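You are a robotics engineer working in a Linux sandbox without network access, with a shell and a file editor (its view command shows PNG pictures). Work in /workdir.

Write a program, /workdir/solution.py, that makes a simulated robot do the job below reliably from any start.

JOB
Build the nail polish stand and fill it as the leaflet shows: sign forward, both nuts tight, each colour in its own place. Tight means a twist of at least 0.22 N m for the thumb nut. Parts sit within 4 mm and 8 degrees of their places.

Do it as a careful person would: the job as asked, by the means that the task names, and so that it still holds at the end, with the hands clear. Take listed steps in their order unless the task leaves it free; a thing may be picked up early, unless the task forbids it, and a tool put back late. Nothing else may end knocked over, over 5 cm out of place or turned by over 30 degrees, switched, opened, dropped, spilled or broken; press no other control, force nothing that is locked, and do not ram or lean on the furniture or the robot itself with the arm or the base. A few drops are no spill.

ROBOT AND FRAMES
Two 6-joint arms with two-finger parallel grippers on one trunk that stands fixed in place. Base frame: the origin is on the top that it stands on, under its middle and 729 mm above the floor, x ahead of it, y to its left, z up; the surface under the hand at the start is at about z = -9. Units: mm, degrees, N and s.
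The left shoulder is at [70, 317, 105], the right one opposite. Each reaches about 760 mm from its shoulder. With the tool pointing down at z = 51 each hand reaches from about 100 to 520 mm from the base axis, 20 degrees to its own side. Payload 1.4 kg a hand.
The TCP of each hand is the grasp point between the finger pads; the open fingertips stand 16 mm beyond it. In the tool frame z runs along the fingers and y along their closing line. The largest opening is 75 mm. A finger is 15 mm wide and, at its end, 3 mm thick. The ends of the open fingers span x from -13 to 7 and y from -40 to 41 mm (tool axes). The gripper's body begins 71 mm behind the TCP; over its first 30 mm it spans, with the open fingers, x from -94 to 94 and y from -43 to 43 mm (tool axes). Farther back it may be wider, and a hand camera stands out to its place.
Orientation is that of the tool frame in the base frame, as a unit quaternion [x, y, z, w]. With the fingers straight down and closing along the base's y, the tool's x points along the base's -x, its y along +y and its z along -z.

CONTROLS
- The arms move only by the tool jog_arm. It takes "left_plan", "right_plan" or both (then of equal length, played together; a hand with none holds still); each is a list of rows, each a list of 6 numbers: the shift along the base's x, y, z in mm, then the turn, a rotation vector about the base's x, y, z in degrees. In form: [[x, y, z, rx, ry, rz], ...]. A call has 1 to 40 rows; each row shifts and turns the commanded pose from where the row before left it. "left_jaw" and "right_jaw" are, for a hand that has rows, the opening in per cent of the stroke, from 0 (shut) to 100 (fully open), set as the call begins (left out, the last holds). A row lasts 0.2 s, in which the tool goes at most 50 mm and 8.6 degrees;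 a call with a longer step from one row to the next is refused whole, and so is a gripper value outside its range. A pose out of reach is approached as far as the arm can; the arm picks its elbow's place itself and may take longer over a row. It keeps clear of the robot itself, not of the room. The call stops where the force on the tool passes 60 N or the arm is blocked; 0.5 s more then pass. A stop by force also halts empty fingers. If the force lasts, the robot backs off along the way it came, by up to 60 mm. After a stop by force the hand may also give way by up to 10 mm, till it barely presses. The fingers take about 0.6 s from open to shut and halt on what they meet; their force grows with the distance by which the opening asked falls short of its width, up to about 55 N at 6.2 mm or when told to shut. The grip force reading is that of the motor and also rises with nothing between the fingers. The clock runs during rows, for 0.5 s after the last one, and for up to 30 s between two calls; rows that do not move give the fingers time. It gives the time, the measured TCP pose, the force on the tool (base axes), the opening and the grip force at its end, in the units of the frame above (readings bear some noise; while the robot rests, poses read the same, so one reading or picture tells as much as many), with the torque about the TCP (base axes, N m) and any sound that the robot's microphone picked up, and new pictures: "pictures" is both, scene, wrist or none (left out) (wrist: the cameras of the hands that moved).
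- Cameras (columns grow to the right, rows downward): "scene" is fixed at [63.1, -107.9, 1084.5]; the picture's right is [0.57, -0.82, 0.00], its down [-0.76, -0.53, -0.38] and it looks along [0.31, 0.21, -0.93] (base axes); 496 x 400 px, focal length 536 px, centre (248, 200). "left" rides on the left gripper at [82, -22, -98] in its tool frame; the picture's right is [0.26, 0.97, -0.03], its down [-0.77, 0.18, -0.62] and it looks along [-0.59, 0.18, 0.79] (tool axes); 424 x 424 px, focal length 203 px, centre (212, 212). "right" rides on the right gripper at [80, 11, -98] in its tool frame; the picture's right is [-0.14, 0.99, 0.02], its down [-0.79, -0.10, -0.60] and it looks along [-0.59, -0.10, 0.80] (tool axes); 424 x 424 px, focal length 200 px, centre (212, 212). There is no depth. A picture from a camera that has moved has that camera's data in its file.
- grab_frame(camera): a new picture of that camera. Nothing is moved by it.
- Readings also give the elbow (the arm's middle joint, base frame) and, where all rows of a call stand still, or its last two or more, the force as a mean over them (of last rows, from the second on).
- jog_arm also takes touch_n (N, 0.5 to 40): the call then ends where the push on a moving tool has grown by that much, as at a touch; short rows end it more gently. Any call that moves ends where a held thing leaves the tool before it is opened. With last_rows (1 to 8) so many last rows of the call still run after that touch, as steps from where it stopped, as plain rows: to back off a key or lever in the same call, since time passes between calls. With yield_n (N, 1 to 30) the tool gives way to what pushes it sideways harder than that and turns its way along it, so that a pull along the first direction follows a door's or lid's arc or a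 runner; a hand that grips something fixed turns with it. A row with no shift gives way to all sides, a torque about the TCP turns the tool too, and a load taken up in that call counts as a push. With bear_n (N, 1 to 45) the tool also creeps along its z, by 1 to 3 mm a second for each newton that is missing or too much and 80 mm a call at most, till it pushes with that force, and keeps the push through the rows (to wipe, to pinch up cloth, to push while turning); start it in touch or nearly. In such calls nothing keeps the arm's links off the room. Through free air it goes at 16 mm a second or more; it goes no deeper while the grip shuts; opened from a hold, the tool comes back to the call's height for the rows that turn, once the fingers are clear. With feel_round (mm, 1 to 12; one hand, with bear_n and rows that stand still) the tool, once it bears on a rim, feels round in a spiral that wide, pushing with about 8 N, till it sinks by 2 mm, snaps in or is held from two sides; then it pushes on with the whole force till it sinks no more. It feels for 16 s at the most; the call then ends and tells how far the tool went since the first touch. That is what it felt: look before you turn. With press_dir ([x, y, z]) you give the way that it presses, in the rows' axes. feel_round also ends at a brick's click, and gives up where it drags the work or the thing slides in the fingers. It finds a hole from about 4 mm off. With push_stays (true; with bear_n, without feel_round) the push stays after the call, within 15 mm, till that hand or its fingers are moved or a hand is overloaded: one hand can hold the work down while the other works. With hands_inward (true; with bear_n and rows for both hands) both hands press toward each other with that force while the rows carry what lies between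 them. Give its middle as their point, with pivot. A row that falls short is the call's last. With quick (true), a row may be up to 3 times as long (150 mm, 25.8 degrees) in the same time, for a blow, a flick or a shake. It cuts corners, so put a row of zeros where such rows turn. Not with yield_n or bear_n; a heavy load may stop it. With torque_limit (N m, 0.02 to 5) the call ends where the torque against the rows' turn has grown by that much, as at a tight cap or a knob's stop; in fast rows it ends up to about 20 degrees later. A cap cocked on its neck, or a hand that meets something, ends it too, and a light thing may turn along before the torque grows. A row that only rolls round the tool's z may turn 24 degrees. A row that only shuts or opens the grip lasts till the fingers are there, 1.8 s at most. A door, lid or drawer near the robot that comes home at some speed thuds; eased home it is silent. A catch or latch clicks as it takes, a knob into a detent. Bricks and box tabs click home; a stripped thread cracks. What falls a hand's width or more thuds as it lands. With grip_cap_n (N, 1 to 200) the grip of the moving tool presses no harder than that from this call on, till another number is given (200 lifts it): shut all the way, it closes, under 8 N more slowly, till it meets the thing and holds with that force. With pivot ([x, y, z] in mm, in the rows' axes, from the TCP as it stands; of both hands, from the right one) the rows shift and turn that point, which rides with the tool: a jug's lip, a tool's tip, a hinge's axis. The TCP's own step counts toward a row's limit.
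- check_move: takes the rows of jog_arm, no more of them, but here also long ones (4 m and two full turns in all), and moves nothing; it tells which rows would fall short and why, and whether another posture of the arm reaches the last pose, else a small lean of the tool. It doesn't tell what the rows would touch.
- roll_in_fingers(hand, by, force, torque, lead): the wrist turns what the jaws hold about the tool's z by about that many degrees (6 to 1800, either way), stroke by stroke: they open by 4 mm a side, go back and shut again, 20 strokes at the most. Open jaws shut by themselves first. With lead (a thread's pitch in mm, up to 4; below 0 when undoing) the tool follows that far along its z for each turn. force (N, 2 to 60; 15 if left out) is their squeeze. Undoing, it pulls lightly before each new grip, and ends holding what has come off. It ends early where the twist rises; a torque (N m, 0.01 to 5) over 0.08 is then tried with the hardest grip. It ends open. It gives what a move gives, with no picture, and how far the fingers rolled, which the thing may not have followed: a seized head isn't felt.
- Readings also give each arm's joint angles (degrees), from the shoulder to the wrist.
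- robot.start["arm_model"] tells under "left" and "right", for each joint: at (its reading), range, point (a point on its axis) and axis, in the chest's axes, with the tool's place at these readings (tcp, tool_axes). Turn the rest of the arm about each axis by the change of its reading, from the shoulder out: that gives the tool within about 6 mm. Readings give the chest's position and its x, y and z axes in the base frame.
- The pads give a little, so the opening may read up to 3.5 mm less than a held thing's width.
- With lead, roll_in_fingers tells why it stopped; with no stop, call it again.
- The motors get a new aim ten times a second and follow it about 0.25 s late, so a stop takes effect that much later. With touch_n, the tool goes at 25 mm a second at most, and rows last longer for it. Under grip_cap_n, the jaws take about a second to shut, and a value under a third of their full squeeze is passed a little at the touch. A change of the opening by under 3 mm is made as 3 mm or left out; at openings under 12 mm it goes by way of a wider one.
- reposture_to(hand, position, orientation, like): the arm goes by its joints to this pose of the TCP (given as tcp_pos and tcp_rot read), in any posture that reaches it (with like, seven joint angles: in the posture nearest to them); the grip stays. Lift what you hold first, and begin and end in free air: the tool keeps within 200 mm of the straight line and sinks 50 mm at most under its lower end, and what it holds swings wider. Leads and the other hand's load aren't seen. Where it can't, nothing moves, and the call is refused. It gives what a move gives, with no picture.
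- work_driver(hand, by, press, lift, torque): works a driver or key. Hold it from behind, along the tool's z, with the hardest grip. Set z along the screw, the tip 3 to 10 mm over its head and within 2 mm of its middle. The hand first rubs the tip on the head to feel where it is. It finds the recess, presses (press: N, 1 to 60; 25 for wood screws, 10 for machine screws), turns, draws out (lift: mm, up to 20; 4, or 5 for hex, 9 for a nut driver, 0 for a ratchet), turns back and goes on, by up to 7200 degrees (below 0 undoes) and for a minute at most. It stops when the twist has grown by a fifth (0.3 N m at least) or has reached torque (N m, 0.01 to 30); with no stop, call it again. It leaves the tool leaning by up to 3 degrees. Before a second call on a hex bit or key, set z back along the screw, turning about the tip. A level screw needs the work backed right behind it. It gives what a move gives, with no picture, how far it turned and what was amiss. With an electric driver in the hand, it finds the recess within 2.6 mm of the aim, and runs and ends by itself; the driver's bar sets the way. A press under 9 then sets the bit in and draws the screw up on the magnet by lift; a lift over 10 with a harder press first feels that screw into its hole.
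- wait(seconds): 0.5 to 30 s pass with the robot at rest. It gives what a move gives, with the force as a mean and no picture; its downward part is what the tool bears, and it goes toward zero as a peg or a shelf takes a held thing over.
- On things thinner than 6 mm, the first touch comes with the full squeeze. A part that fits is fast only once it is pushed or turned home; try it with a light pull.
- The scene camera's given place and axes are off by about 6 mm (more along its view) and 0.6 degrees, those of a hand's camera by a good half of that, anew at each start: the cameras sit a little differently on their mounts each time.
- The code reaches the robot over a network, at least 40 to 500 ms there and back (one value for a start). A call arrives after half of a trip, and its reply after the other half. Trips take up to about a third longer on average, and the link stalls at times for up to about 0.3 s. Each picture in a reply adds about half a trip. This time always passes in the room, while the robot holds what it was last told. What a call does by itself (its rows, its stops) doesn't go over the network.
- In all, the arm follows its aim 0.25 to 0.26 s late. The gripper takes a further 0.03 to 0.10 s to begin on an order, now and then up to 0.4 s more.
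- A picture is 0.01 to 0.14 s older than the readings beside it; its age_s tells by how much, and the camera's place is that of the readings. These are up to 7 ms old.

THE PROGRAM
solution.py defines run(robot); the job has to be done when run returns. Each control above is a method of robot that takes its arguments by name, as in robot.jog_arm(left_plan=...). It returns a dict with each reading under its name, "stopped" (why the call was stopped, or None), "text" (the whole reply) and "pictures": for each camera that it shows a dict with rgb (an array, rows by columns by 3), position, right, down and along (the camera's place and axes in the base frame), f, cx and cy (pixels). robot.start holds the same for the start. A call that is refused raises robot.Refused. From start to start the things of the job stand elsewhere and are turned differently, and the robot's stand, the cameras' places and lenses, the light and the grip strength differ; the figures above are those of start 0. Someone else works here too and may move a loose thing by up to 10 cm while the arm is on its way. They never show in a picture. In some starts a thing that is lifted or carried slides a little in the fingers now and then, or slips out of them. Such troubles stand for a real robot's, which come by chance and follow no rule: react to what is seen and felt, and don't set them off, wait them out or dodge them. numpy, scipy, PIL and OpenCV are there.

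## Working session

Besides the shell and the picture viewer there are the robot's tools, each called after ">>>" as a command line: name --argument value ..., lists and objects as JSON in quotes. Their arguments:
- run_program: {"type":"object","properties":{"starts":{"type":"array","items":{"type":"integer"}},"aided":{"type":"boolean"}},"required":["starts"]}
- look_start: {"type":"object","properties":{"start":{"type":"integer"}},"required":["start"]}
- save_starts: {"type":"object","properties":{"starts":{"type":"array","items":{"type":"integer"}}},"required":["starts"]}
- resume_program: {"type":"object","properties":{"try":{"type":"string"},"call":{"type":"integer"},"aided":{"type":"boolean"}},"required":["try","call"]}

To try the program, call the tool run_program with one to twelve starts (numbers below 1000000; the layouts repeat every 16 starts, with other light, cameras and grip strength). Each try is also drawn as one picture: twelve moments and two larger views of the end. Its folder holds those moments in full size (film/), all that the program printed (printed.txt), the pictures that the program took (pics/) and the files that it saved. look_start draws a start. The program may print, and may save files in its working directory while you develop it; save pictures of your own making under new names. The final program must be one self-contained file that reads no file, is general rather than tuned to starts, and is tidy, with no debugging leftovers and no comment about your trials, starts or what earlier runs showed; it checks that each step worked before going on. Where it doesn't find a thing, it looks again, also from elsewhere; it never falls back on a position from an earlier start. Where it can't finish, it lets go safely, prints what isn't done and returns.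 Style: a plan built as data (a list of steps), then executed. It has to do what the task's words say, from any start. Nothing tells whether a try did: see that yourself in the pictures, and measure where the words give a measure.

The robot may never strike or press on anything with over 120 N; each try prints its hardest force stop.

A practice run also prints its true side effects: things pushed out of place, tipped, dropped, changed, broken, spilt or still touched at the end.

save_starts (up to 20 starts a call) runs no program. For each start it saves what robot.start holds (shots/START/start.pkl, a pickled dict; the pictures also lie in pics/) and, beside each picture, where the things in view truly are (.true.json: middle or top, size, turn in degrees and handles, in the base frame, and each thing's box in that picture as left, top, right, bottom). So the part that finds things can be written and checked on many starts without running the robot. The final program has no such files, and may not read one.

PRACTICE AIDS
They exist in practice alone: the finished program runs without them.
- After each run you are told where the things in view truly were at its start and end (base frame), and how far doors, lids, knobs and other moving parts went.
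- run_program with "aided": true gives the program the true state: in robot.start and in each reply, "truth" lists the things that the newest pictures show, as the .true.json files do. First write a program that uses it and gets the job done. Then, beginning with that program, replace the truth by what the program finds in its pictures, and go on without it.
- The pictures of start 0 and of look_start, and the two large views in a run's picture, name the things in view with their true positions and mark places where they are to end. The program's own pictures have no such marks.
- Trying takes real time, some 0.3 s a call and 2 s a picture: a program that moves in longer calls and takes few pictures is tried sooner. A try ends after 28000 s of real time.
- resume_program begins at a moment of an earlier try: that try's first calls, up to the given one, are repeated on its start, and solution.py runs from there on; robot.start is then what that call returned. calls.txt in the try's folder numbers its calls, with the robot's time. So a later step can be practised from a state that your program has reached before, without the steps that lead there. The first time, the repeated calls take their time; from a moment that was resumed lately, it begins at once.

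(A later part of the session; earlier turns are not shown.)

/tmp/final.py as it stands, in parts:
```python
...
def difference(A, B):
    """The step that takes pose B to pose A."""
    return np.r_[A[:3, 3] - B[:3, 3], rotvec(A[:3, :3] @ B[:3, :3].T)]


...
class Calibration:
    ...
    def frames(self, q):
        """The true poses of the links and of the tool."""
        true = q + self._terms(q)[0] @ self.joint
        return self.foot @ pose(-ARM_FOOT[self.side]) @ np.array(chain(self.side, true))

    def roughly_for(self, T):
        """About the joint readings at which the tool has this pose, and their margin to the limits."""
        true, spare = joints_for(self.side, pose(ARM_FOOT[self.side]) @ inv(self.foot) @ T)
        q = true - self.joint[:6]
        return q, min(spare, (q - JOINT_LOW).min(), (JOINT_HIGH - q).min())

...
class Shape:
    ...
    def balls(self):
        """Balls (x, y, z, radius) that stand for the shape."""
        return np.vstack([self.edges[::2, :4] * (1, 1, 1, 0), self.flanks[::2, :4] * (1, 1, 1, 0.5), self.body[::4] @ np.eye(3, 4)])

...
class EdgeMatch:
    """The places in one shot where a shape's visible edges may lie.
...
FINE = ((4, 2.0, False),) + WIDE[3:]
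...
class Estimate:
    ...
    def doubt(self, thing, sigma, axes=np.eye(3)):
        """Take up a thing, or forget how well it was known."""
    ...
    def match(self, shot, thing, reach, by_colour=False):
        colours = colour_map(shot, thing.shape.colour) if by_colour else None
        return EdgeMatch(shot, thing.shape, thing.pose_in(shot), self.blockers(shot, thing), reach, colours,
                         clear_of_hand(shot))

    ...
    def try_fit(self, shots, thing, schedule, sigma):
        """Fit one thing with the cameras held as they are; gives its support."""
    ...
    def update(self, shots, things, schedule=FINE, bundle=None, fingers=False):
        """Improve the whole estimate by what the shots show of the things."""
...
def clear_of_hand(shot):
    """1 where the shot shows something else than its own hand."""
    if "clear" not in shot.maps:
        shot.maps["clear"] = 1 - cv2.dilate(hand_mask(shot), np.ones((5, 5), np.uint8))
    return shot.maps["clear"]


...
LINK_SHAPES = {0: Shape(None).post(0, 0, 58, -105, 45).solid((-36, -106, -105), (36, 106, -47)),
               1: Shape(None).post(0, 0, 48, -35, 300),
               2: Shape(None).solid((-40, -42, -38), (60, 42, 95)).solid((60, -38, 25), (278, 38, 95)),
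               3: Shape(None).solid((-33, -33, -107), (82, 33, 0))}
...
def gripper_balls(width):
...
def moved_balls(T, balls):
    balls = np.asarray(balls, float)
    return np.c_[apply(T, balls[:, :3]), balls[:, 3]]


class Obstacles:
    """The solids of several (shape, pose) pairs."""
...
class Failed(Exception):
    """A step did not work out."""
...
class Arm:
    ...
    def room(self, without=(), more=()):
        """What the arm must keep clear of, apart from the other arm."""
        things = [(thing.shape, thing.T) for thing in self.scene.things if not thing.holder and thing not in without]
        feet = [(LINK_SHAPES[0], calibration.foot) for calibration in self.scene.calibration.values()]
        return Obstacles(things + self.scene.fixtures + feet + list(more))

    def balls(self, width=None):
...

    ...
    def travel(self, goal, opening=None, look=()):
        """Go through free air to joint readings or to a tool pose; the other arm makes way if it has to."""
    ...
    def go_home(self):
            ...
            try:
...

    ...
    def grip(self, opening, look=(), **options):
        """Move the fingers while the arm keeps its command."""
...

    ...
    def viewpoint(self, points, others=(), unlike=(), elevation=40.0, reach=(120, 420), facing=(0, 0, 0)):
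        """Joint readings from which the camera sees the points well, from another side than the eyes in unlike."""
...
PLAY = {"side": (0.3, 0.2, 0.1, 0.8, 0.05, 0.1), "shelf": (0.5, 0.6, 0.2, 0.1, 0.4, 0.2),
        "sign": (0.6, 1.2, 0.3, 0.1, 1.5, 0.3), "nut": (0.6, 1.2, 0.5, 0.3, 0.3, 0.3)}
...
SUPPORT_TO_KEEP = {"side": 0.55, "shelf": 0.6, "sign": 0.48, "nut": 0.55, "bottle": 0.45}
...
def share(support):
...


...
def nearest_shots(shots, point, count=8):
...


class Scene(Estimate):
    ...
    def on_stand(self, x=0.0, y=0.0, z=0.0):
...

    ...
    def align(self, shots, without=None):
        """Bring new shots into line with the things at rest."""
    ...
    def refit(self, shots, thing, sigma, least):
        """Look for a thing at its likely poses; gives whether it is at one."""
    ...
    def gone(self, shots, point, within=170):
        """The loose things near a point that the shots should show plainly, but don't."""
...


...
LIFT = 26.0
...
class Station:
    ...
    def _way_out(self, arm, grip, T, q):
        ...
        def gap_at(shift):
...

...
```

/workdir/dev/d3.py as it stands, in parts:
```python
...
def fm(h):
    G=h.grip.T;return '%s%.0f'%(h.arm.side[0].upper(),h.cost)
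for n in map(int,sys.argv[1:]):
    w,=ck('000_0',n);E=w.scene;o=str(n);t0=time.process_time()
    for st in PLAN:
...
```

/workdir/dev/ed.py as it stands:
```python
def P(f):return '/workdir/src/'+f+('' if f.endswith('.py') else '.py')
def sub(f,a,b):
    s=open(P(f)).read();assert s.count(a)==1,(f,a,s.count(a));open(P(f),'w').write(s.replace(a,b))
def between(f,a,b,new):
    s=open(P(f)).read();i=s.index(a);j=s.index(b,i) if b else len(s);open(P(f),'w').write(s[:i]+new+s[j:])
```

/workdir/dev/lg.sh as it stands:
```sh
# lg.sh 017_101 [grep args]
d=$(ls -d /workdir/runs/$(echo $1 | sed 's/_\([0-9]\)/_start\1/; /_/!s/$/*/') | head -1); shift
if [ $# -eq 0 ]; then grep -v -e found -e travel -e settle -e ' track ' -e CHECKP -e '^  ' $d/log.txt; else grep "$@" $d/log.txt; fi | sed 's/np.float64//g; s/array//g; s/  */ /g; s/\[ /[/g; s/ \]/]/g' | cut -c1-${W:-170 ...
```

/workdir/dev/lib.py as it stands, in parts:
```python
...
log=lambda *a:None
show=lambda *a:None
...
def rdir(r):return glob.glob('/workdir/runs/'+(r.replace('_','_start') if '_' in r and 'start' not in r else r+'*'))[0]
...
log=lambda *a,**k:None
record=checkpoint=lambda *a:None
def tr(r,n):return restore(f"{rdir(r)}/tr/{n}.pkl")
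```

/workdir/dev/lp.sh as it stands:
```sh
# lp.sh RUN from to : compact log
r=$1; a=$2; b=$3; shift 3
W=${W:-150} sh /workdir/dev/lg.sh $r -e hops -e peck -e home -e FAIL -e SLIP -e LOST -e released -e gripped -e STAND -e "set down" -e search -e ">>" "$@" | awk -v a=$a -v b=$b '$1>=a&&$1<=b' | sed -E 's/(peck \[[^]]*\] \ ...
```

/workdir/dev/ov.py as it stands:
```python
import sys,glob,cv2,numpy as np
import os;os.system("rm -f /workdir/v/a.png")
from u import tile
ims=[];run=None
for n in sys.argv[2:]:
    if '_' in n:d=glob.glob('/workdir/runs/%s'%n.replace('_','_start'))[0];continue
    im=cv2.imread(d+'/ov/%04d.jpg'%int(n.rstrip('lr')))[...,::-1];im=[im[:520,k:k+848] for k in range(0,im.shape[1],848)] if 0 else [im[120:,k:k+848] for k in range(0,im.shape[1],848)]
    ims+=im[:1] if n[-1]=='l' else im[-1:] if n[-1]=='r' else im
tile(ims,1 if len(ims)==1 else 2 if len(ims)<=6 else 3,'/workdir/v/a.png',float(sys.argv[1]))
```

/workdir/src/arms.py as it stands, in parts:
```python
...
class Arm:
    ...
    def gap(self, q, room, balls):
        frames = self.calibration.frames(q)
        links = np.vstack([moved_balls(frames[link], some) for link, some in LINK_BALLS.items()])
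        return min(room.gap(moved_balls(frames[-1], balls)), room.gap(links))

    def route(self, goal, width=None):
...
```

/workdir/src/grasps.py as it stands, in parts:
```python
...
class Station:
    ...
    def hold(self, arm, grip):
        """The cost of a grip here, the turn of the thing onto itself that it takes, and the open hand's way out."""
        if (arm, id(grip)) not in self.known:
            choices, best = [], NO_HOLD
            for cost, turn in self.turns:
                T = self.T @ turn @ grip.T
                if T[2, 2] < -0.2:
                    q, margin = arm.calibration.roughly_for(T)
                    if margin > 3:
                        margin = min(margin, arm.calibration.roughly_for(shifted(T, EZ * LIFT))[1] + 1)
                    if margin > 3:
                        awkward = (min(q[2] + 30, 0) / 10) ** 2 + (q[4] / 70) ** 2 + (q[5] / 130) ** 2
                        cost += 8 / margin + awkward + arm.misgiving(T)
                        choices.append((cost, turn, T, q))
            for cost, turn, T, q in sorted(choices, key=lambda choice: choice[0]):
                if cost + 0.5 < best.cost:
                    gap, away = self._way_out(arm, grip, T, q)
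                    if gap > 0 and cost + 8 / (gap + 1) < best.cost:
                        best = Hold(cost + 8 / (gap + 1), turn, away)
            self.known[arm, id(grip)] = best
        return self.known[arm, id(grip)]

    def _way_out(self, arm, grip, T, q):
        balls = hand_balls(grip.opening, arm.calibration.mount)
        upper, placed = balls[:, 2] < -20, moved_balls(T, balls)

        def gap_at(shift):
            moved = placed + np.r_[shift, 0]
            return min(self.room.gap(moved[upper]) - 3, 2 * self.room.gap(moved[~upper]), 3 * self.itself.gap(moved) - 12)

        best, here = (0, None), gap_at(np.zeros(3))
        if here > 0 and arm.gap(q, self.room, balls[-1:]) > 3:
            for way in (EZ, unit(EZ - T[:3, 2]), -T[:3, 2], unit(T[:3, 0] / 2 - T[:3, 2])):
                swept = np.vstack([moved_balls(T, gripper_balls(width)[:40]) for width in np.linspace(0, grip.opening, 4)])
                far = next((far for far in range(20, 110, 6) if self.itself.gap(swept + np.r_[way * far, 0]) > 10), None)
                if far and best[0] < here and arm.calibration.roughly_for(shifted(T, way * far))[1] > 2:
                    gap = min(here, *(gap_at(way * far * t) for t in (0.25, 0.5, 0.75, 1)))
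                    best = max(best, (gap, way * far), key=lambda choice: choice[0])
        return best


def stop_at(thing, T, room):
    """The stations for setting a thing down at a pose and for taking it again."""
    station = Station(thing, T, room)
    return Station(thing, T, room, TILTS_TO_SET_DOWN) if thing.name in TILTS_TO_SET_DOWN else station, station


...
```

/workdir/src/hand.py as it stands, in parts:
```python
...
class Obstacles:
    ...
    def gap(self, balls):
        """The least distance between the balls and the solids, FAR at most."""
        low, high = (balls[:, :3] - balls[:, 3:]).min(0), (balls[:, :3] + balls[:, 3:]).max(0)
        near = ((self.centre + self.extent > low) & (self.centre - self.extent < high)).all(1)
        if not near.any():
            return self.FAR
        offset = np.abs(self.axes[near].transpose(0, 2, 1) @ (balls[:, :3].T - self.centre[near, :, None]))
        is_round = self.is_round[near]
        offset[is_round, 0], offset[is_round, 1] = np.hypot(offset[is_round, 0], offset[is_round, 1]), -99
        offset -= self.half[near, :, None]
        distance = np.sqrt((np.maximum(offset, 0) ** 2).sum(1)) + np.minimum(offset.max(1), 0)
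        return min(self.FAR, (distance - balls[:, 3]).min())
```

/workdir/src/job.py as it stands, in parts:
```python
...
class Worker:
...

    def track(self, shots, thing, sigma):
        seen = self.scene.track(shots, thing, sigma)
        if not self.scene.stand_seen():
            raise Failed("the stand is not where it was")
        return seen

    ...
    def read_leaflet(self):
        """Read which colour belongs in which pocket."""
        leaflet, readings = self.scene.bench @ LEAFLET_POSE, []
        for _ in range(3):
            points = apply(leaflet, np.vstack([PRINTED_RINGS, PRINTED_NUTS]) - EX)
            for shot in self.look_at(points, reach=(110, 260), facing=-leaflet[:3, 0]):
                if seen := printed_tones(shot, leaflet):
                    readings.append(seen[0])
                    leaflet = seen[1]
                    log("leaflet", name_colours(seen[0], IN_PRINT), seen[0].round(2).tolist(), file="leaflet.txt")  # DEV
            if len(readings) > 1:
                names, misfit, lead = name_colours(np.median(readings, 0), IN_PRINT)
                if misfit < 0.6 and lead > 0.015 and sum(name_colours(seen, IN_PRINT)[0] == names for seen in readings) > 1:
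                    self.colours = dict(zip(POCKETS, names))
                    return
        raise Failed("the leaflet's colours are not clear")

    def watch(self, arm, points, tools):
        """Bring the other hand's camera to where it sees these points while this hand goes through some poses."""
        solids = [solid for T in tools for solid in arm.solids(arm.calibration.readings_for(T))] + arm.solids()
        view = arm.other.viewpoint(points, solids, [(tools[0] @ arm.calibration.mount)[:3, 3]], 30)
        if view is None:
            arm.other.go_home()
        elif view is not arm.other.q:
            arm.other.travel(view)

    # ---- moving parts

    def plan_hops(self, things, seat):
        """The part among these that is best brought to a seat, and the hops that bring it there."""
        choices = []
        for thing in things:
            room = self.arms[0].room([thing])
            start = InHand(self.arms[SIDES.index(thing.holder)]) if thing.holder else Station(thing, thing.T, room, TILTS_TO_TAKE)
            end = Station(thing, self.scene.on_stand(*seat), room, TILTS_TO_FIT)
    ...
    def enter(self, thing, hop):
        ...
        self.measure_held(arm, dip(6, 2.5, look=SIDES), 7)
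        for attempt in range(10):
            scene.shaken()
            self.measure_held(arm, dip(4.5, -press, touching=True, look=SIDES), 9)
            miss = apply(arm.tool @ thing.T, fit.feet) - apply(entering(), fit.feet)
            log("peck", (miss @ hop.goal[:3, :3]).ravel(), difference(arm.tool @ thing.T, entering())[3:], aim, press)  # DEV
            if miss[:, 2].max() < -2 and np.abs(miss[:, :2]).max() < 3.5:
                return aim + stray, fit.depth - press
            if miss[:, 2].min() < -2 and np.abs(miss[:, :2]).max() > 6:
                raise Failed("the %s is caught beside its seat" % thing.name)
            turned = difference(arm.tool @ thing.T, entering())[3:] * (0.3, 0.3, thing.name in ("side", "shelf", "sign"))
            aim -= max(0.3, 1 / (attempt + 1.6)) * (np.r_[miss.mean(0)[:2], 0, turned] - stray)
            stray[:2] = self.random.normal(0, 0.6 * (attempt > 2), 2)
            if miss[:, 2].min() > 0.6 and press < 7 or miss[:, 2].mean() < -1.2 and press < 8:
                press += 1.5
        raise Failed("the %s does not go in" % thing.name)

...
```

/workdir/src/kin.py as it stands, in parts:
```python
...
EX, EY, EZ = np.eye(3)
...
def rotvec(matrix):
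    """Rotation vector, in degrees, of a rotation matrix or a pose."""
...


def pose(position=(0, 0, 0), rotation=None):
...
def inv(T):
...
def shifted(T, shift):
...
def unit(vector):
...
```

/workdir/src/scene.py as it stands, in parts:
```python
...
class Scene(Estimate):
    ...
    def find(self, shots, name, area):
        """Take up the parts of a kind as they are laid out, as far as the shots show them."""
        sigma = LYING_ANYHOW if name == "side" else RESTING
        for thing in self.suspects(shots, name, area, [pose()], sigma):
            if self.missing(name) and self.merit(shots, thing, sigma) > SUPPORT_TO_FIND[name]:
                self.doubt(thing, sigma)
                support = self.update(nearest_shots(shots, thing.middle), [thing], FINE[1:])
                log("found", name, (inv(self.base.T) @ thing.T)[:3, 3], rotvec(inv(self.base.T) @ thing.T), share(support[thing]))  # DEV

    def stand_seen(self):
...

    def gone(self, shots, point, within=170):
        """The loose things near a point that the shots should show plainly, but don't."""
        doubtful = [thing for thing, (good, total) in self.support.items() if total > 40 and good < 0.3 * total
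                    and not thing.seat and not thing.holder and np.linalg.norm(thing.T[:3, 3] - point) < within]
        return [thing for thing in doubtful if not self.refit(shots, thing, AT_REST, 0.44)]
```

```bash
cd /workdir/dev; cat > p1.py <<'E'
from ed import *
sub('hand','''        return min(self.FAR, (distance - balls[:, 3]).min())
''','''        return min(self.FAR, (distance - balls[:, 3]).min())


UPPER_ARM = Obstacles([(LINK_SHAPES[1], pose())])
''')
sub('arms','''        return min(room.gap(moved_balls(frames[-1], balls)), room.gap(links))
''','''        hand = moved_balls(frames[-1], balls)
        return min(room.gap(hand), room.gap(links), UPPER_ARM.gap(moved_balls(inv(frames[1]), hand)) + 10)
''')
between('grasps','''        best, here = (0, None), gap_at''','''def stop_at''','''        def arm_fits(shift):
            q, margin = arm.calibration.roughly_for(shifted(T, shift))
            return margin > 2 and arm.gap(q, self.room, balls[upper]) > 3

        best, here = (0, None), gap_at(np.zeros(3))
        if here > 0 and arm_fits(0) and arm_fits(EZ * LIFT):
            for way in (EZ, unit(EZ - T[:3, 2]), -T[:3, 2], unit(T[:3, 0] / 2 - T[:3, 2])):
                swept = np.vstack([moved_balls(T, gripper_balls(width)[:40]) for width in np.linspace(0, grip.opening, 4)])
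                far = next((far for far in range(20, 110, 6) if self.itself.gap(swept + np.r_[way * far, 0]) > 10), None)
                if far and best[0] < here and arm_fits(way * far):
                    gap = min(here, *(gap_at(way * far * t) for t in (0.25, 0.5, 0.75, 1)))
                    best = max(best, (gap, way * far), key=lambda choice: choice[0])
        return best


''')
sub('grasps','def _way_out(self, arm, grip, T, q):','def _way_out(self, arm, grip, T):')
sub('grasps','self._way_out(arm, grip, T, q)','self._way_out(arm, grip, T)')
sub('grasps','choices.append((cost, turn, T, q))','choices.append((cost, turn, T))')
sub('grasps','for cost, turn, T, q in sorted','for cost, turn, T in sorted')
sub('grasps','awkward = (min(q[2] + 30, 0) / 10) ** 2 +','awkward = (min(q[1] + 50, 0) / 12) ** 2 + (min(q[2] + 30, 0) / 10) ** 2 +')
between('job','''        view = arm.other.viewpoint(points, solids''','''    # ---- moving parts''','''        for _ in range(3):
            view = arm.other.viewpoint(points, solids, [(tools[0] @ arm.calibration.mount)[:3, 3]], 30)
            if view is None:
                break
            with contextlib.suppress(NoWay):
                return view is arm.other.q or arm.other.travel(view)
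        arm.other.go_home()

''')
sub('job','''            if miss[:, 2].min() < -2 and np.abs(miss[:, :2]).max() > 6:
                raise Failed("the %s is caught beside its seat" % thing.name)
''','''            if miss[:, 2].min() > 8 or miss[:, 2].min() < -2 and np.abs(miss[:, :2]).max() > 6:
                raise Failed("the %s is caught on the way to its seat" % thing.name)
''')
sub('scene','''                support = self.update(nearest_shots(shots, thing.middle), [thing], FINE[1:])
                log("found", name, (inv(self.base.T) @ thing.T)[:3, 3], rotvec(inv(self.base.T) @ thing.T), share(support[thing]))  # DEV
''','''                self.update(nearest_shots(shots, thing.middle), [thing], FINE[1:])
                log("found", name, (inv(self.base.T) @ thing.T)[:3, 3], rotvec(inv(self.base.T) @ thing.T))  # DEV
''')
between('scene','''    def track(self''','''    def gone(self''','''    def reseat(self, shots):
        """Fit afresh, from their seats, those parts of the stand that the shots don't bear out."""
        for thing, support in self.support.items():
            if thing.seat and thing.name in PLAY and support[1] > 60 and share(support) < 0.4:
                before, thing.T = thing.T, self.on_stand(*thing.seat)
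                if share(self.try_fit(shots, thing, FINE, PLAY[thing.name])) < max(share(support) + 0.15, 0.5):
                    thing.T = before
                else: log("RESEAT", thing.name, difference(thing.T, before), share(support))  # DEV

    def share_in_sight(self, shots, thing):
        """The share of a thing's edges that other things don't hide."""
        return sum(self.match(shot, thing, 0).weight.sum() + 0.1 for shot in shots) / sum(
            EdgeMatch(shot, thing.shape, thing.T, [], 0, free=clear_of_hand(shot)).weight.sum() + 0.1 for shot in shots)

    def track(self, shots, thing, sigma):
        """Measure a thing anew against the things around it; gives whether it is near its known pose.

        A resting thing that others hide keeps its pose.
        """
        record(self, shots, thing, sigma)  # DEV
        self.align(shots, thing)
        self.reseat(shots)
        covered = not thing.holder and self.share_in_sight(shots, thing) < 0.3
        if covered: log("COVERED", thing.name)  # DEV
        seen = not covered and self.refit(shots, thing, sigma, SUPPORT_TO_KEEP[thing.name])
        if seen:
            self.doubt(thing, sigma)
        others = [other for other in self.things if other is not thing and not other.holder
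                  and not (thing.holder and other.name == "bottle")]
        self.support.update(self.update(shots, [thing] * seen + others, FINE[1:]))
        show(self, shots)  # DEV
        return seen or covered

''')
E
python p1.py; cat > m5.py <<'E'
from lib import *
np.set_printoptions(precision=2,suppress=True,linewidth=200)
for r in sys.argv[1:]:
    o=[]
    for n in sorted(int(f[:-4]) for f in os.listdir(rdir(r)+'/tr')):
        E,S,t,sig=tr(r,n)
        if not t.holder:
            s=E.share_in_sight(S,t)
            if s<.5:o.append('%d%s:%.2f'%(n,t.name[:2],s))
    print(r,*o,flush=True)
E
python m5.py 035_205 035_206 035_192 035_187 035_188 035_191 034_184 034_185 034_178
```

```text
035_205 750bo:0.04
035_206 890bo:0.43
035_192
035_187
035_188
035_191
034_184
034_185 695bo:0.45
034_178
```

```bash
cd /workdir/dev; cat > m6.py <<'E'
import lib
from lib import *
np.set_printoptions(precision=1,suppress=True,linewidth=200)
r=sys.argv[1]
def lg(*a,**k):
    if a[0] in('RESEAT','COVERED'):print(n,*a)
lib.log=lg
for n in sorted(int(f[:-4]) for f in os.listdir(rdir(r)+'/tr')):
    if int(sys.argv[2])<=n<=int(sys.argv[3]):
        E,S,t,sig=tr(r,n);E.track(S,t,sig)
E
python m6.py 035_205 765 940 | cut -c1-100; python m6.py 035_195 60 1200 | cut -c1-100 | head -20
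sed -i "s/^for n in map(int,sys.argv\[1:\]):/for n in sys.argv[1:]:/; s/w,=ck('000_0',n)/w,=ck(n,sorted(int(f[:-4]) for f in os.listdir(rdir(n)+'\/ck'))[1])/" d3.py
```

```text
776 RESEAT shelf [-4.7 -1.1 -0.3  0.1 -0.1  0.3] 0.25081043106358
777 RESEAT shelf [-6.2 -1.1 -0.4 -0.  -0.   0.3] 0.24918708801082193
778 RESEAT shelf [-7.6 -1.  -0.7 -0.1  0.3  0.4] 0.24361320266577804
779 RESEAT shelf [-7.4 -1.1 -0.8 -0.2  0.4  0.3] 0.33826077888462247
820 RESEAT shelf [-7.4 -1.7 -0.5 -0.1  0.1  0.2] 0.15527254577902255
821 RESEAT shelf [-7.1 -1.6 -0.6 -0.1 -0.   0.3] 0.17825304479968088
822 RESEAT shelf [-6.4 -1.2 -0.5  0.  -0.1  0.1] 0.2543320196186964
823 RESEAT shelf [-6.4 -1.3 -0.5 -0.  -0.   0. ] 0.25823151189905397
827 RESEAT shelf [-6.5 -1.5 -0.3 -0.2  0.3  0.1] 0.2301450615884163
866 RESEAT shelf [-6.5 -1.4 -0.1 -0.   0.1  0. ] 0.3758634628962601
867 RESEAT shelf [-6.7 -1.6 -0.1 -0.   0.2 -0.1] 0.31065307554452587
868 RESEAT shelf [-6.9 -1.5 -0.2 -0.1  0.2 -0.1] 0.32122578467251467
869 RESEAT shelf [-6.9 -1.4 -0.2 -0.1  0.4 -0.1] 0.28936430908365857
873 RESEAT shelf [-6.7 -1.7 -0.1 -0.1  0.2 -0.3] 0.39217533407971444
888 RESEAT shelf [-6.8 -1.6 -0.1 -0.1  0.3 -0.2] 0.32361858424155143
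889 RESEAT shelf [-6.9 -1.5 -0.1 -0.1  0.3 -0.2] 0.3140067507442121
890 RESEAT shelf [-6.7 -1.7 -0.  -0.1  0.2 -0.2] 0.3218676831504941
891 RESEAT shelf [-6.8 -1.6 -0.  -0.1  0.2 -0.2] 0.3247425267938804
911 RESEAT shelf [-6.8 -1.9  0.1 -0.1  0.2 -0.2] 0.33903863623565705
913 RESEAT shelf [-6.8 -1.9  0.1 -0.1  0.3 -0.2] 0.3223437861747117
914 RESEAT shelf [-7.1 -1.9  0.  -0.1  0.6 -0.2] 0.3127789718747226
919 RESEAT shelf [-7.1 -1.7 -0.1 -0.3  1.  -0.1] 0.3680820523306195
935 RESEAT shelf [-7.2 -1.9  0.  -0.3  0.7 -0.1] 0.1925706356487738
936 RESEAT shelf [-7.5 -2.  -0.  -0.2  0.4 -0. ] 0.19913444440711686
937 RESEAT shelf [-8.2 -2.1 -0.2 -0.2  0.5 -0.1] 0.3862556558425219
938 RESEAT shelf [-8.4 -2.2 -0.2 -0.1  0.1 -0.2] 0.39989549716686373
939 RESEAT shelf [-8.5 -1.9 -0.1 -0.2  0.2 -0.2] 0.3703027117845919
940 RESEAT shelf [-8.4 -1.9 -0.1 -0.3  0.7 -0.2] 0.33189126406151653
721 RESEAT side [-1.1 -0.6 -0.   2.2  0.2  0.3] 0.39700507819670394
723 RESEAT side [-1.3 -1.  -0.   2.6  0.2  0.4] 0.33671145170245087
726 RESEAT side [-1.5 -1.1 -0.   2.7  0.2  0.4] 0.26626322069828107
731 RESEAT side [-1.4 -1.1 -0.   2.8  0.2  0.4] 0.2846215843053468
736 RESEAT side [-1.3 -1.1 -0.   2.2  0.2  0.4] 0.28813455648037267
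738 RESEAT side [-1.4 -1.2 -0.   2.3  0.2  0.4] 0.2851712837035244
739 RESEAT side [-1.2 -1.2 -0.   2.4  0.2  0.4] 0.2812575695242499
740 RESEAT side [-1.1 -1.1 -0.   2.2  0.2  0.5] 0.2717625652766147
744 RESEAT side [-1.1 -1.3 -0.   2.4  0.2  0.5] 0.28369013248320835
762 RESEAT side [-1.  -1.4 -0.1  2.4  0.2  0.5] 0.3691931689149532
763 RESEAT side [-0.8 -1.4 -0.1  2.3  0.2  0.4] 0.34822181490106974
764 RESEAT side [-0.7 -1.5 -0.1  2.6  0.1  0.4] 0.39516908286688435
765 RESEAT side [-0.6 -1.5 -0.1  2.5  0.1  0.4] 0.37314581106877215
766 RESEAT side [-0.5 -1.6 -0.2  2.6  0.1  0.4] 0.3861167822172246
770 RESEAT side [-0.6 -1.6 -0.2  2.7  0.1  0.4] 0.3353643349869334
772 RESEAT side [-0.4 -1.6 -0.2  3.1  0.1  0.4] 0.16021325962125882
```

```bash
cd /workdir/dev; (python d3.py 035_192 035_205 035_206 034_190 035_193 034_178 035_195 035_196 034_181 > /tmp/a.txt 2>&1 &  python d3.py 034_182 035_199 035_200 034_185 034_186 035_187 035_188 035_191 > /tmp/b.txt 2>&1; wait); cat /tmp/a.txt /tmp/b.txt
```

```text
035_192 siL7>L5 siL5 shL4 shL4 shL8 siR3>L6 nuL3(6.1l25,-300) nuL3(6.7l25,-337) L3 L2 L2 L3 L2 L2 L2 L2 L6>R2 L4 L2 L2 t21
035_205 siL7>L4 siL7 shL4 shL5 shR4>L5 siR5>L7 nuL4(3.8l30,-300) nuL4(4.9l25,-337) L2 L3 L3 L3 L2 L2 L2 L2 L3 L2 L4 L6>R6 t21
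035_206 siL7>L5 siL7 shL4 shL4 shR5>L4 siR9>L7 nuL4(3.8l30,-300) nuL4(5.3l25,-337) L3 L4 L3 L3 L2 L2 L2 L2 L3 L2 L2 L2 t17
034_190 siL7>L5 siL7 shL4 shL4 shR5>L4 siR5>L7 nuL4(3.8l30,-300) nuL4(5.3l25,-345) L4 L4 L3 L3 L2 L2 L2 L2 L3 L2 L2 L2 t19
035_193 siR4>L3 siR6 shR3 shR3 shR4 siR3>R4 nuL4(10.8l35,-337) nuR4(8.8r35,-270) L2 L3 L2 L2 L2 L2 L2 L2 L2 L2 L3 L2 t11
034_178 siR5>L3 siR4 shR3 shR5 shR4 siR3>R5 nuL3(6.8l25,-315) nuR4(7.4l25,-352) L3 L2 L2 L2 L2 L2 L2 L2 L2 L2 L2 L2 t12
035_195 siR3>L3 siR5 shR3 shR4 shR4 siR5 nuL3(10.6l35,-337) nuR4(7.4r35,-270) L3 L3 L2 L2 L2 L2 L2 L2 L3 L2 L2 R2 t13
035_196 siR4>L3 siR5 shR3 shR3 shR5 siR4 nuL4(11.4l35,-345) nuR3(11.2r35,-277) L2 L4 L2 L2 L2 L2 L2 L2 L2 L2 L2 L2 t9
034_181 siR3>L3 siR4 shR3 shR4 shR4 siR3>R3 nuL5(7.5l35,-345) nuR5(11.3r35,-270) L2 L2 L2 L2 L2 L2 L2 L5 L2 L2 L2 L2 t10
034_182 siL8 siL7 shR3 shR4 shR6 siR3>L4 nuL4(9.3l35,-330) nuR5(7.3l25,-352) L4 L2 L2 L3 L2 L2 L2 L2 L3 L2 L2 L2 t13
035_199 siR4>L3 siR6 shR4 shR4 shR5 siR3>R4 nuL4(7.8l35,-337) nuR4(7.3l25,0) L3 L2 L3 L2 L2 L2 L2 L2 L2 L2 L2 L2 t12
035_200 siR4>L3 siR6 shR3 shR6 shR5 siR3>R4 nuL3(8.0l35,-337) nuL4(7.4l25,-352) L2 L2 L2 L3 L2 L2 L2 L2 L2 L2 L2 L2 t15
034_185 siL7>L3 siL7 shL4 shR5 shL6 siR3>L7 nuL4(6.7l25,-307) nuL4(7.2l25,-345) L2 L6 L2 L2 L2 L2 L2 L2 L2 L2 L2 L4>L6 t21
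034_186 siR5>L3 siR4 shR3 shR4 shR7 siR5 nuL3(10.4l35,-337) nuR4(11.2r35,-270) L2 L2 L2 L2 L5 L2 L2 L2 L2 L2 L6 L6>R6 t19
035_187 siR3>L3 siR5 shR4 shR4 shR5 siR3>R4 nuL4(5.6l25,-330) nuR5(5.1r35,-270) L2 L2 L2 L3 L1 L2 L2 L2 L1 L2 L2 L2 t10
035_188 siR4>L3 siR4 shR3 shR4 shR11 siR3>R5 nuL4(8.9l35,-337) nuR4(4.7l30,-352) L2 L2 L2 R3 L2 L2 L2 L2 L2 L2 L2 L2 t15
035_191 siR3>L3 siR4 shR3 shR4 shR9 siR4 nuL4(7.3l25,-330) nuR4(11.3r35,-270) L2 L3 L2 L2 L2 L2 L2 L2 L1 L2 L2 L2 t15
```

```bash
cd /workdir/dev; sh lp.sh 035_195 700 790 | cut -c1-110; python ov.py 0.7 035_195 721 726 736
```

```text
721 hops [('left', (2.5), ([-1.9, 0. , 59.3]), ([0.6, 0. , -0.7]), ([35. , 67.5, 80.]))]
728 gripped 14.4 26.2 [-0.7 -0.2 -3.5 -0.2 0.7 -0.4]
739 peck [-0.3 -0.7 -3.3] [-0.1 -0.9 -0.2] 0. 0. 4.0
740 home [0.2 0.2] [1.1 -0.7 0.2 0.1 -1.0 -0.1]
744 released [1.1 -0.7 0.0 -0.0 -0.0 -0.0]
744 hops [('left', (2.2), ([-2.1, 0. , 59.1]), ([0.7, 0. , -0.7]), ([35. , 22.5, 80.]))]
752 gripped 13.7 25.9 [0.6 -0.1 -0.0 0.2 -0.1 -0.2]
764 peck [0.9 0.3 -1.7] [-0.4 -0.3 0.4] 0. 0. 4.0
765 peck [0.6 0.0 -2.2] [-0.4 -0.2 -0.1] -0.6 -0.2 5.5
766 home [0.1 0.1] [1.1 -0.1 0.1 -0.8 0.2 -0.0]
770 released [0.5 0.3 0.0 -0.1 -0.0 -0.0]
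770 hops [('left', (2.9), ([-1.9, 0. , 59.3]), ([0.6, 0. , -0.7]), ([35. , -22.5, 80.]))]
777 gripped 14.1 27.5 [-0.3 0.8 -2.6 -0.6 -0.0 0.1]
790 peck [0.1 0.7 -3.4] [0.1 -0.8 -0.0] 0. 0. 4.0
```

View /workdir/v/a.png

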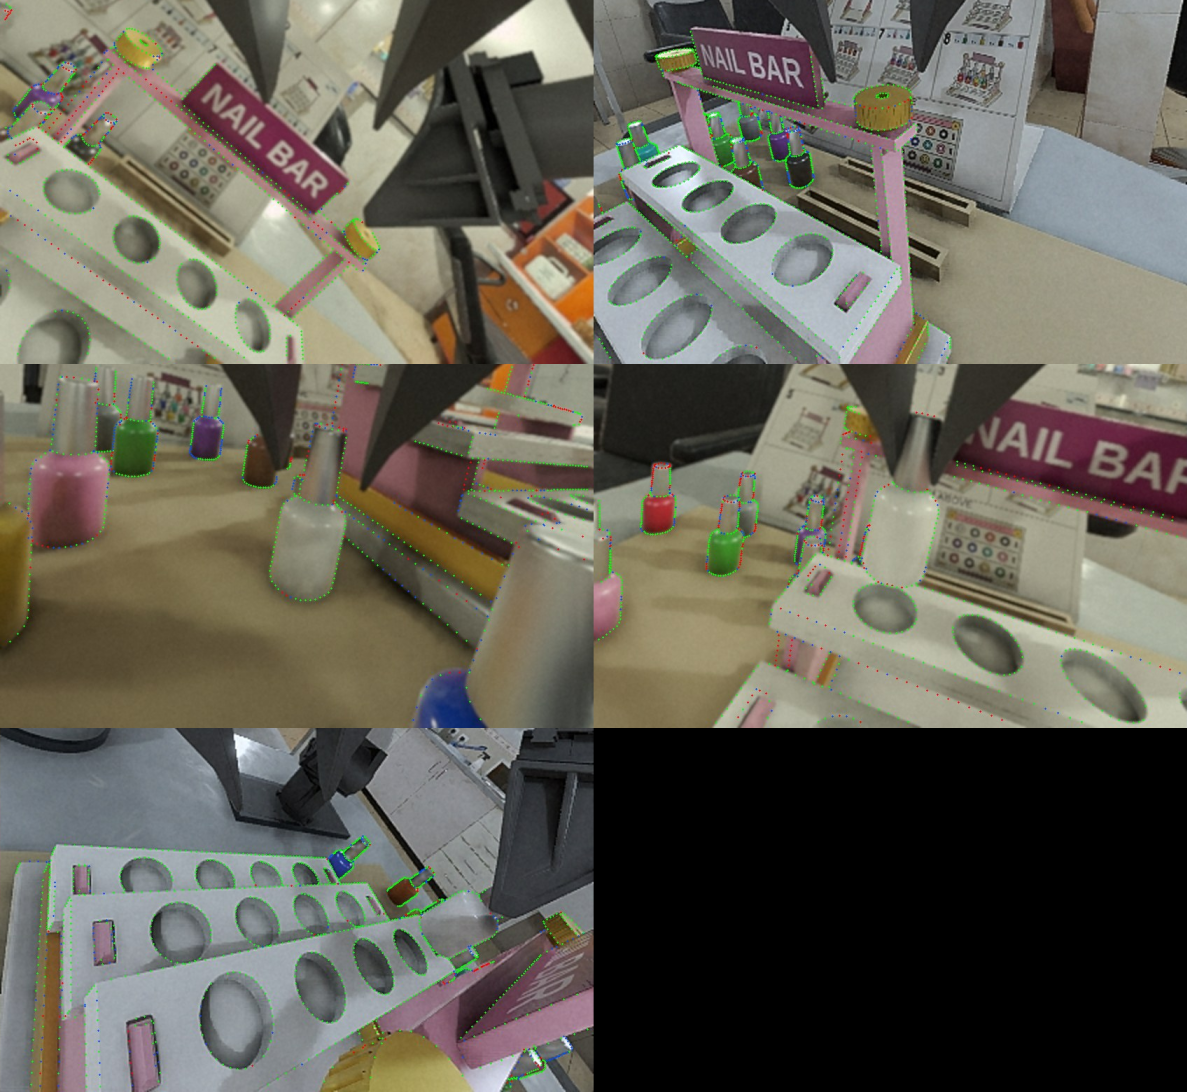

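```bash
cd /workdir/dev; grep -h FAILED ../runs/035_start195/log.txt ../runs/035_start206/log.txt | cut -c1-110; sh lp.sh 035_195 480 540 | cut -c1-110;  sh lp.sh 035_206 235 275 -e found -e track | cut -c1-130; grep -l "not in its place" ../runs/03[45]*/log.txt
```

```text
533 1290 FAILED the nut does not go in
216 538 FAILED a sign is not where it was
704 1605 FAILED stopped in row 8 (left hand): the held thing left the tool; the commanded pose is now the meas
750 1731 FAILED no grip brings the bottle to its place
780 1818 FAILED no grip brings the bottle to its place
800 1883 FAILED no grip brings the bottle to its place
840 1980 FAILED left hand would fall short: row 34, 35 (row 34: the arm would meet the robot's body; short by 
495 hops [('left', (3.5), ([-4.6, 0. , 19.9]), ([0.4, 0. , -0.9]), ([67., -100., 157.]))]
504 gripped 23.2 54.6 [-0.2 0.5 -1.3 0.2 0.0 -0.0]
516 peck [1.9 1.1 -0.3] [-0.9 -0.4 -0.0] 0. 0. 4.0
518 peck [-0.1 1.1 -0.2] [-0.1 -0.3 0.1] -1.1 -0.7 4.0
519 peck [2.0 -1.0 -1.5] [-0.1 -0.2 -0.1] -1.1 -1.2 4.0
521 peck [-1.6 1.0 -0.4] [-0.0 -0.1 -0.1] -1.7 -0.9 5.5
523 peck [-1.6 0.2 0.4] [0.0 -0.0 0.0] -1.2 -1.2 5.5
525 peck [-2.1 0.1 0.5] [-0.4 -0.2 -0.0] -0.8 -1.4 5.5
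527 peck [-1.2 -0.2 0.5] [-0.5 -0.6 -0.0] -0.3 -1.5 5.5
529 peck [-0.6 -0.0 0.4] [-0.2 -0.6 -0.1] -0.3 -1.4 5.5
531 peck [-0.8 -0.1 0.4] [-0.2 -0.3 -0.0] -0.4 -1.5 5.5
533 peck [-0.4 0.1 0.6] [-0.3 -0.3 -0.2] -0.2 -1.5 5.5
533 FAILED the nut does not go in
537 hops [('left', (4.5), ([-6.5 , -0.0, 19.3]), ([0.3, 0.0, -0.9]), ([67., -100., 157.]))]
236 track sign [-0.2 0.5 0.0 0.0 -0.0 -0.0] 0.9 616.4
236 track sign [0.0 0.1 -0.0 -0.0 0.0 -0.0] 0.9 618.3
236 found sign [191.7 -446.5 -6.2] [-0. -0. 1.] 0.9
236 hops [('right', (9.3), ([0., 25., 29.]), ([-0. , 0.2, -0.9]), ([60.5, -271.7, -16.3])), ('left', (6.7), ([0., -50., 29.]), ([0
240 track sign [-10.9 -4.5 -0.1 1.5 -2.9 0.6] 0.6 130.3
244 track sign [5.8 5.8 -0.3 1. -5.9 -0.5] 0.7 119.0
247 gripped 4.3 52.9 [-0.3 0.3 -1.0 -0.2 0.1 0.1]
251 track sign [-1.3 -0.1 -2.0 -0.1 -1.6 -0.0] 0.8 35.0
253 track sign [0.9 0.4 -2.1 0.2 -1.3 -0.3] 0.8 36.0
256 track sign [-0.1 -0.0 -0.3 0.0 -0.6 0.1] 0.8 35.0
256 set down [0.5 0.2 2.9 -0.6 -0.7 -0.1]
260 track sign [-0.5 0.2 0.1 0.1 -0.4 -0.3] 0.9 156.6
260 released [-0.4 0.2 0.1 0.0 -0.4 -0.3]
264 track sign [1.2 -1.8 -1.3 -0.7 0.5 -0.2] 0.8 89.5
267 track sign [-1.6 1.9 1.6 0.9 -0.4 0.0] 0.7 61.8
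269 gripped 4.1 53.0 [-0. 0.0 -1.6 -0.0 0.1 0.0]
273 track sign [-0.4 0.1 -0.4 -0.4 -0.2 0.3] 0.7 54.6
../runs/034_start186/log.txt
```

```bash
cd /workdir/dev; sh lg.sh 035_206 -e . | awk '$1>=206&&$1<=247' | grep -v CHECKP | cut -c1-130; python ov.py 0.7 035_206 212 216 240 244; sh lp.sh 034_186 900 2000 -e inspect | grep -A8 -B14 "not in its place" | cut -c1-110
```

```text
206 511 track shelf [0.03 -0.08 -0.2 0.26 0.01 -0.11] 0.88 396.67
208 517 track shelf [-0. -0.02 0.03 0.02 -0. -0.02] 0.91 390.85
209 520 track shelf [0.06 -0.05 -0.09 0.04 0.03 0.04] 0.85 395.47
209 520 peck [0.63 -0.1 -4.4 0.33 -0.1 -3.82] [-0.2 0.17 -0.09] [0. 0. 0. 0. 0. 0.] 4.00
210 524 track shelf [-0.02 0.07 -0.06 0.03 0.04 -0.08] 0.89 377.23
210 524 home [0.08 0.56 0.56] [0.64 0.26 0.32 -0.1 -0.17 0.05]
214 530 track shelf [0.45 0.32 -0.01 -0.02 0.02 0.06] 0.90 469.35
214 530 released [0.49 0.42 -0.02 -0.01 -0.01 0.06]
214 530 STEP fit the sign
214 530 hops [('right', (8.5), ([0., 50., 29.]), ([0. , 0.64, -0.77]), ([106.37, -267.69, -16.32])), ('left', (7.4), ([0., -50., 2
214 530 travel right [13.9 52.71 -50.81 -5.25 39.31 86.05] 2
216 538 ALIGN right [0.52 0.49 0.43 0.44 0.43] 301.67
216 538 LOST sign [0. 0. 0. 0. 0. 0.] 0.48 87.63
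216 538 FAILED a sign is not where it was
216 538 STEP fit the sign
216 538 travel left [30. -28. 6. -14. 0. 0.] 3
218 546 travel right [-10. -28. 6. -14. 0. 0.] 2
220 551 search sign [191.7 -446.31]
220 551 travel right [34.94 25.76 -0.96 -33.38 -26.48 71.49] 2
222 557 travel right [-10. -28. 6. -14. 0. 0.] 2
224 564 travel left [-26.72 43.79 -30.67 -43.93 -29.62 63.63] 2
226 569 travel left [30. -28. 6. -14. 0. 0.] 2
228 576 travel right [2.5 37.69 -18.64 -28.67 24.65 82.74] 2
230 581 travel right [32.53 13.29 -6.92 -21.17 -9.24 81.16] 3
232 588 travel right [-10. -28. 6. -14. 0. 0.] 2
234 594 travel left [-20.85 45.68 -39.81 -37.02 -33.85 62.54] 2
236 600 track sign [-0.21 0.59 0.02 0.07 -0.01 -0.02] 0.93 616.42
236 600 track sign [0.03 0.14 -0.08 -0.06 0.01 -0.03] 0.94 618.39
236 600 lettering 0.30 0.00
236 600 found sign [191.78 -446.51 -6.21] [-0. -0. 1.] 0.94
236 600 hops [('right', (9.3), ([0., 25., 29.]), ([-0. , 0.26, -0.97]), ([60.58, -271.76, -16.32])), ('left', (6.7), ([0., -50., 2
236 600 travel left [30. -28. 6. -14. 0. 0.] 2
238 607 travel right [10.62 51.95 -47.67 -4.66 14.6 -89.35] 2
240 612 track sign [-10.96 -4.51 -0.16 1.59 -2.99 0.66] 0.66 130.38
240 612 settle [10.11 7.08 5.44 -2.1 3.17 -0.6]
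242 615 settle [1.32 -0.29 0.78 0.12 0.04 -0.21]
244 618 track sign [5.82 5.89 -0.33 1. -5.92 -0.59] 0.73 119.00
244 618 settle [-1.57 -4.57 4.24 -1.12 6.23 0.33]
246 621 settle [0.13 0.2 -0.48 -0.25 0.22 -0.12]
247 623 gripped 4.30 52.90 [-0.3 0.37 -1.02 -0.22 0.17 0.17]
964 home [-0.2 -0.2] [-2.2 -0.0 -0.2 0.0 0.0 -0.1]
968 released [0.1 -0.1 -0.3 0.0 -0.3 -0.9]
976 inspect orange orange [1.3 1.5 -0.5]
976 inspect pink pink [0.2 -0.9 -0.5]
976 inspect blue blue [-0.6 0.7 -0.0]
976 inspect black black [-1.2 -0.9 -0.6]
976 inspect red red [-0.5 0.5 -0.4]
976 inspect brown brown [-0.0 -1.1 -0.6]
976 inspect grey grey [-0.4 -0.7 -0.1]
976 inspect yellow yellow [-0.8 -0.8 -0.2]
976 inspect green green [-1.1 -0.7 -0.0]
976 inspect purple purple [-4.0 -0.5 0.3]
976 inspect teal teal [-1.2 0.4 -0.1]
976 inspect white white [0.5 0.9 -0.1]
976 FAILED a bottle is not in its place
992 inspect orange orange [0.5 0.2 -0.1]
992 inspect pink pink [-0.6 -1.0 -0.3]
992 inspect blue blue [-1.4 0.5 -0.3]
992 inspect black black [-1.6 0.2 -0.5]
992 inspect red red [-1.0 -0.0 -0.4]
992 inspect brown brown [-0.5 -1.1 -0.3]
992 inspect grey grey [-1.1 -1.5 -0.2]
992 inspect yellow yellow [-1.5 -1.0 -0.2][ WARN:0@0.034] global loadsave.cpp:275 findDecoder imread_('/workdir/runs/035_start206/ov/0212.jpg'): can't open/read file: check file path/integrity
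Traceback (most recent call last):
  File "/workdir/dev/ov.py", line 7, in <module>
    im=cv2.imread(d+'/ov/%04d.jpg'%int(n.rstrip('lr')))[...,::-1];im=[im[:520,k:k+848] for k in range(0,im.shape[1],848)] if 0 else [im[120:,k:k+848] for k in range(0,im.shape[1],848)]
       ~~~~~~~~~~~~~~~~~~~~~~~~~~~~~~~~~~~~~~~~~~~~~~~~^^^^^^^^^^
TypeError: 'NoneType' object is not subscriptable
```

View /workdir/v/a.png

```text
The path /workdir/v/a.png does not exist. Please provide a valid path.
```

```bash
cd /workdir/dev; python ov.py 0.9 035_206 216 240 244 251
```

```text
(no output)
```

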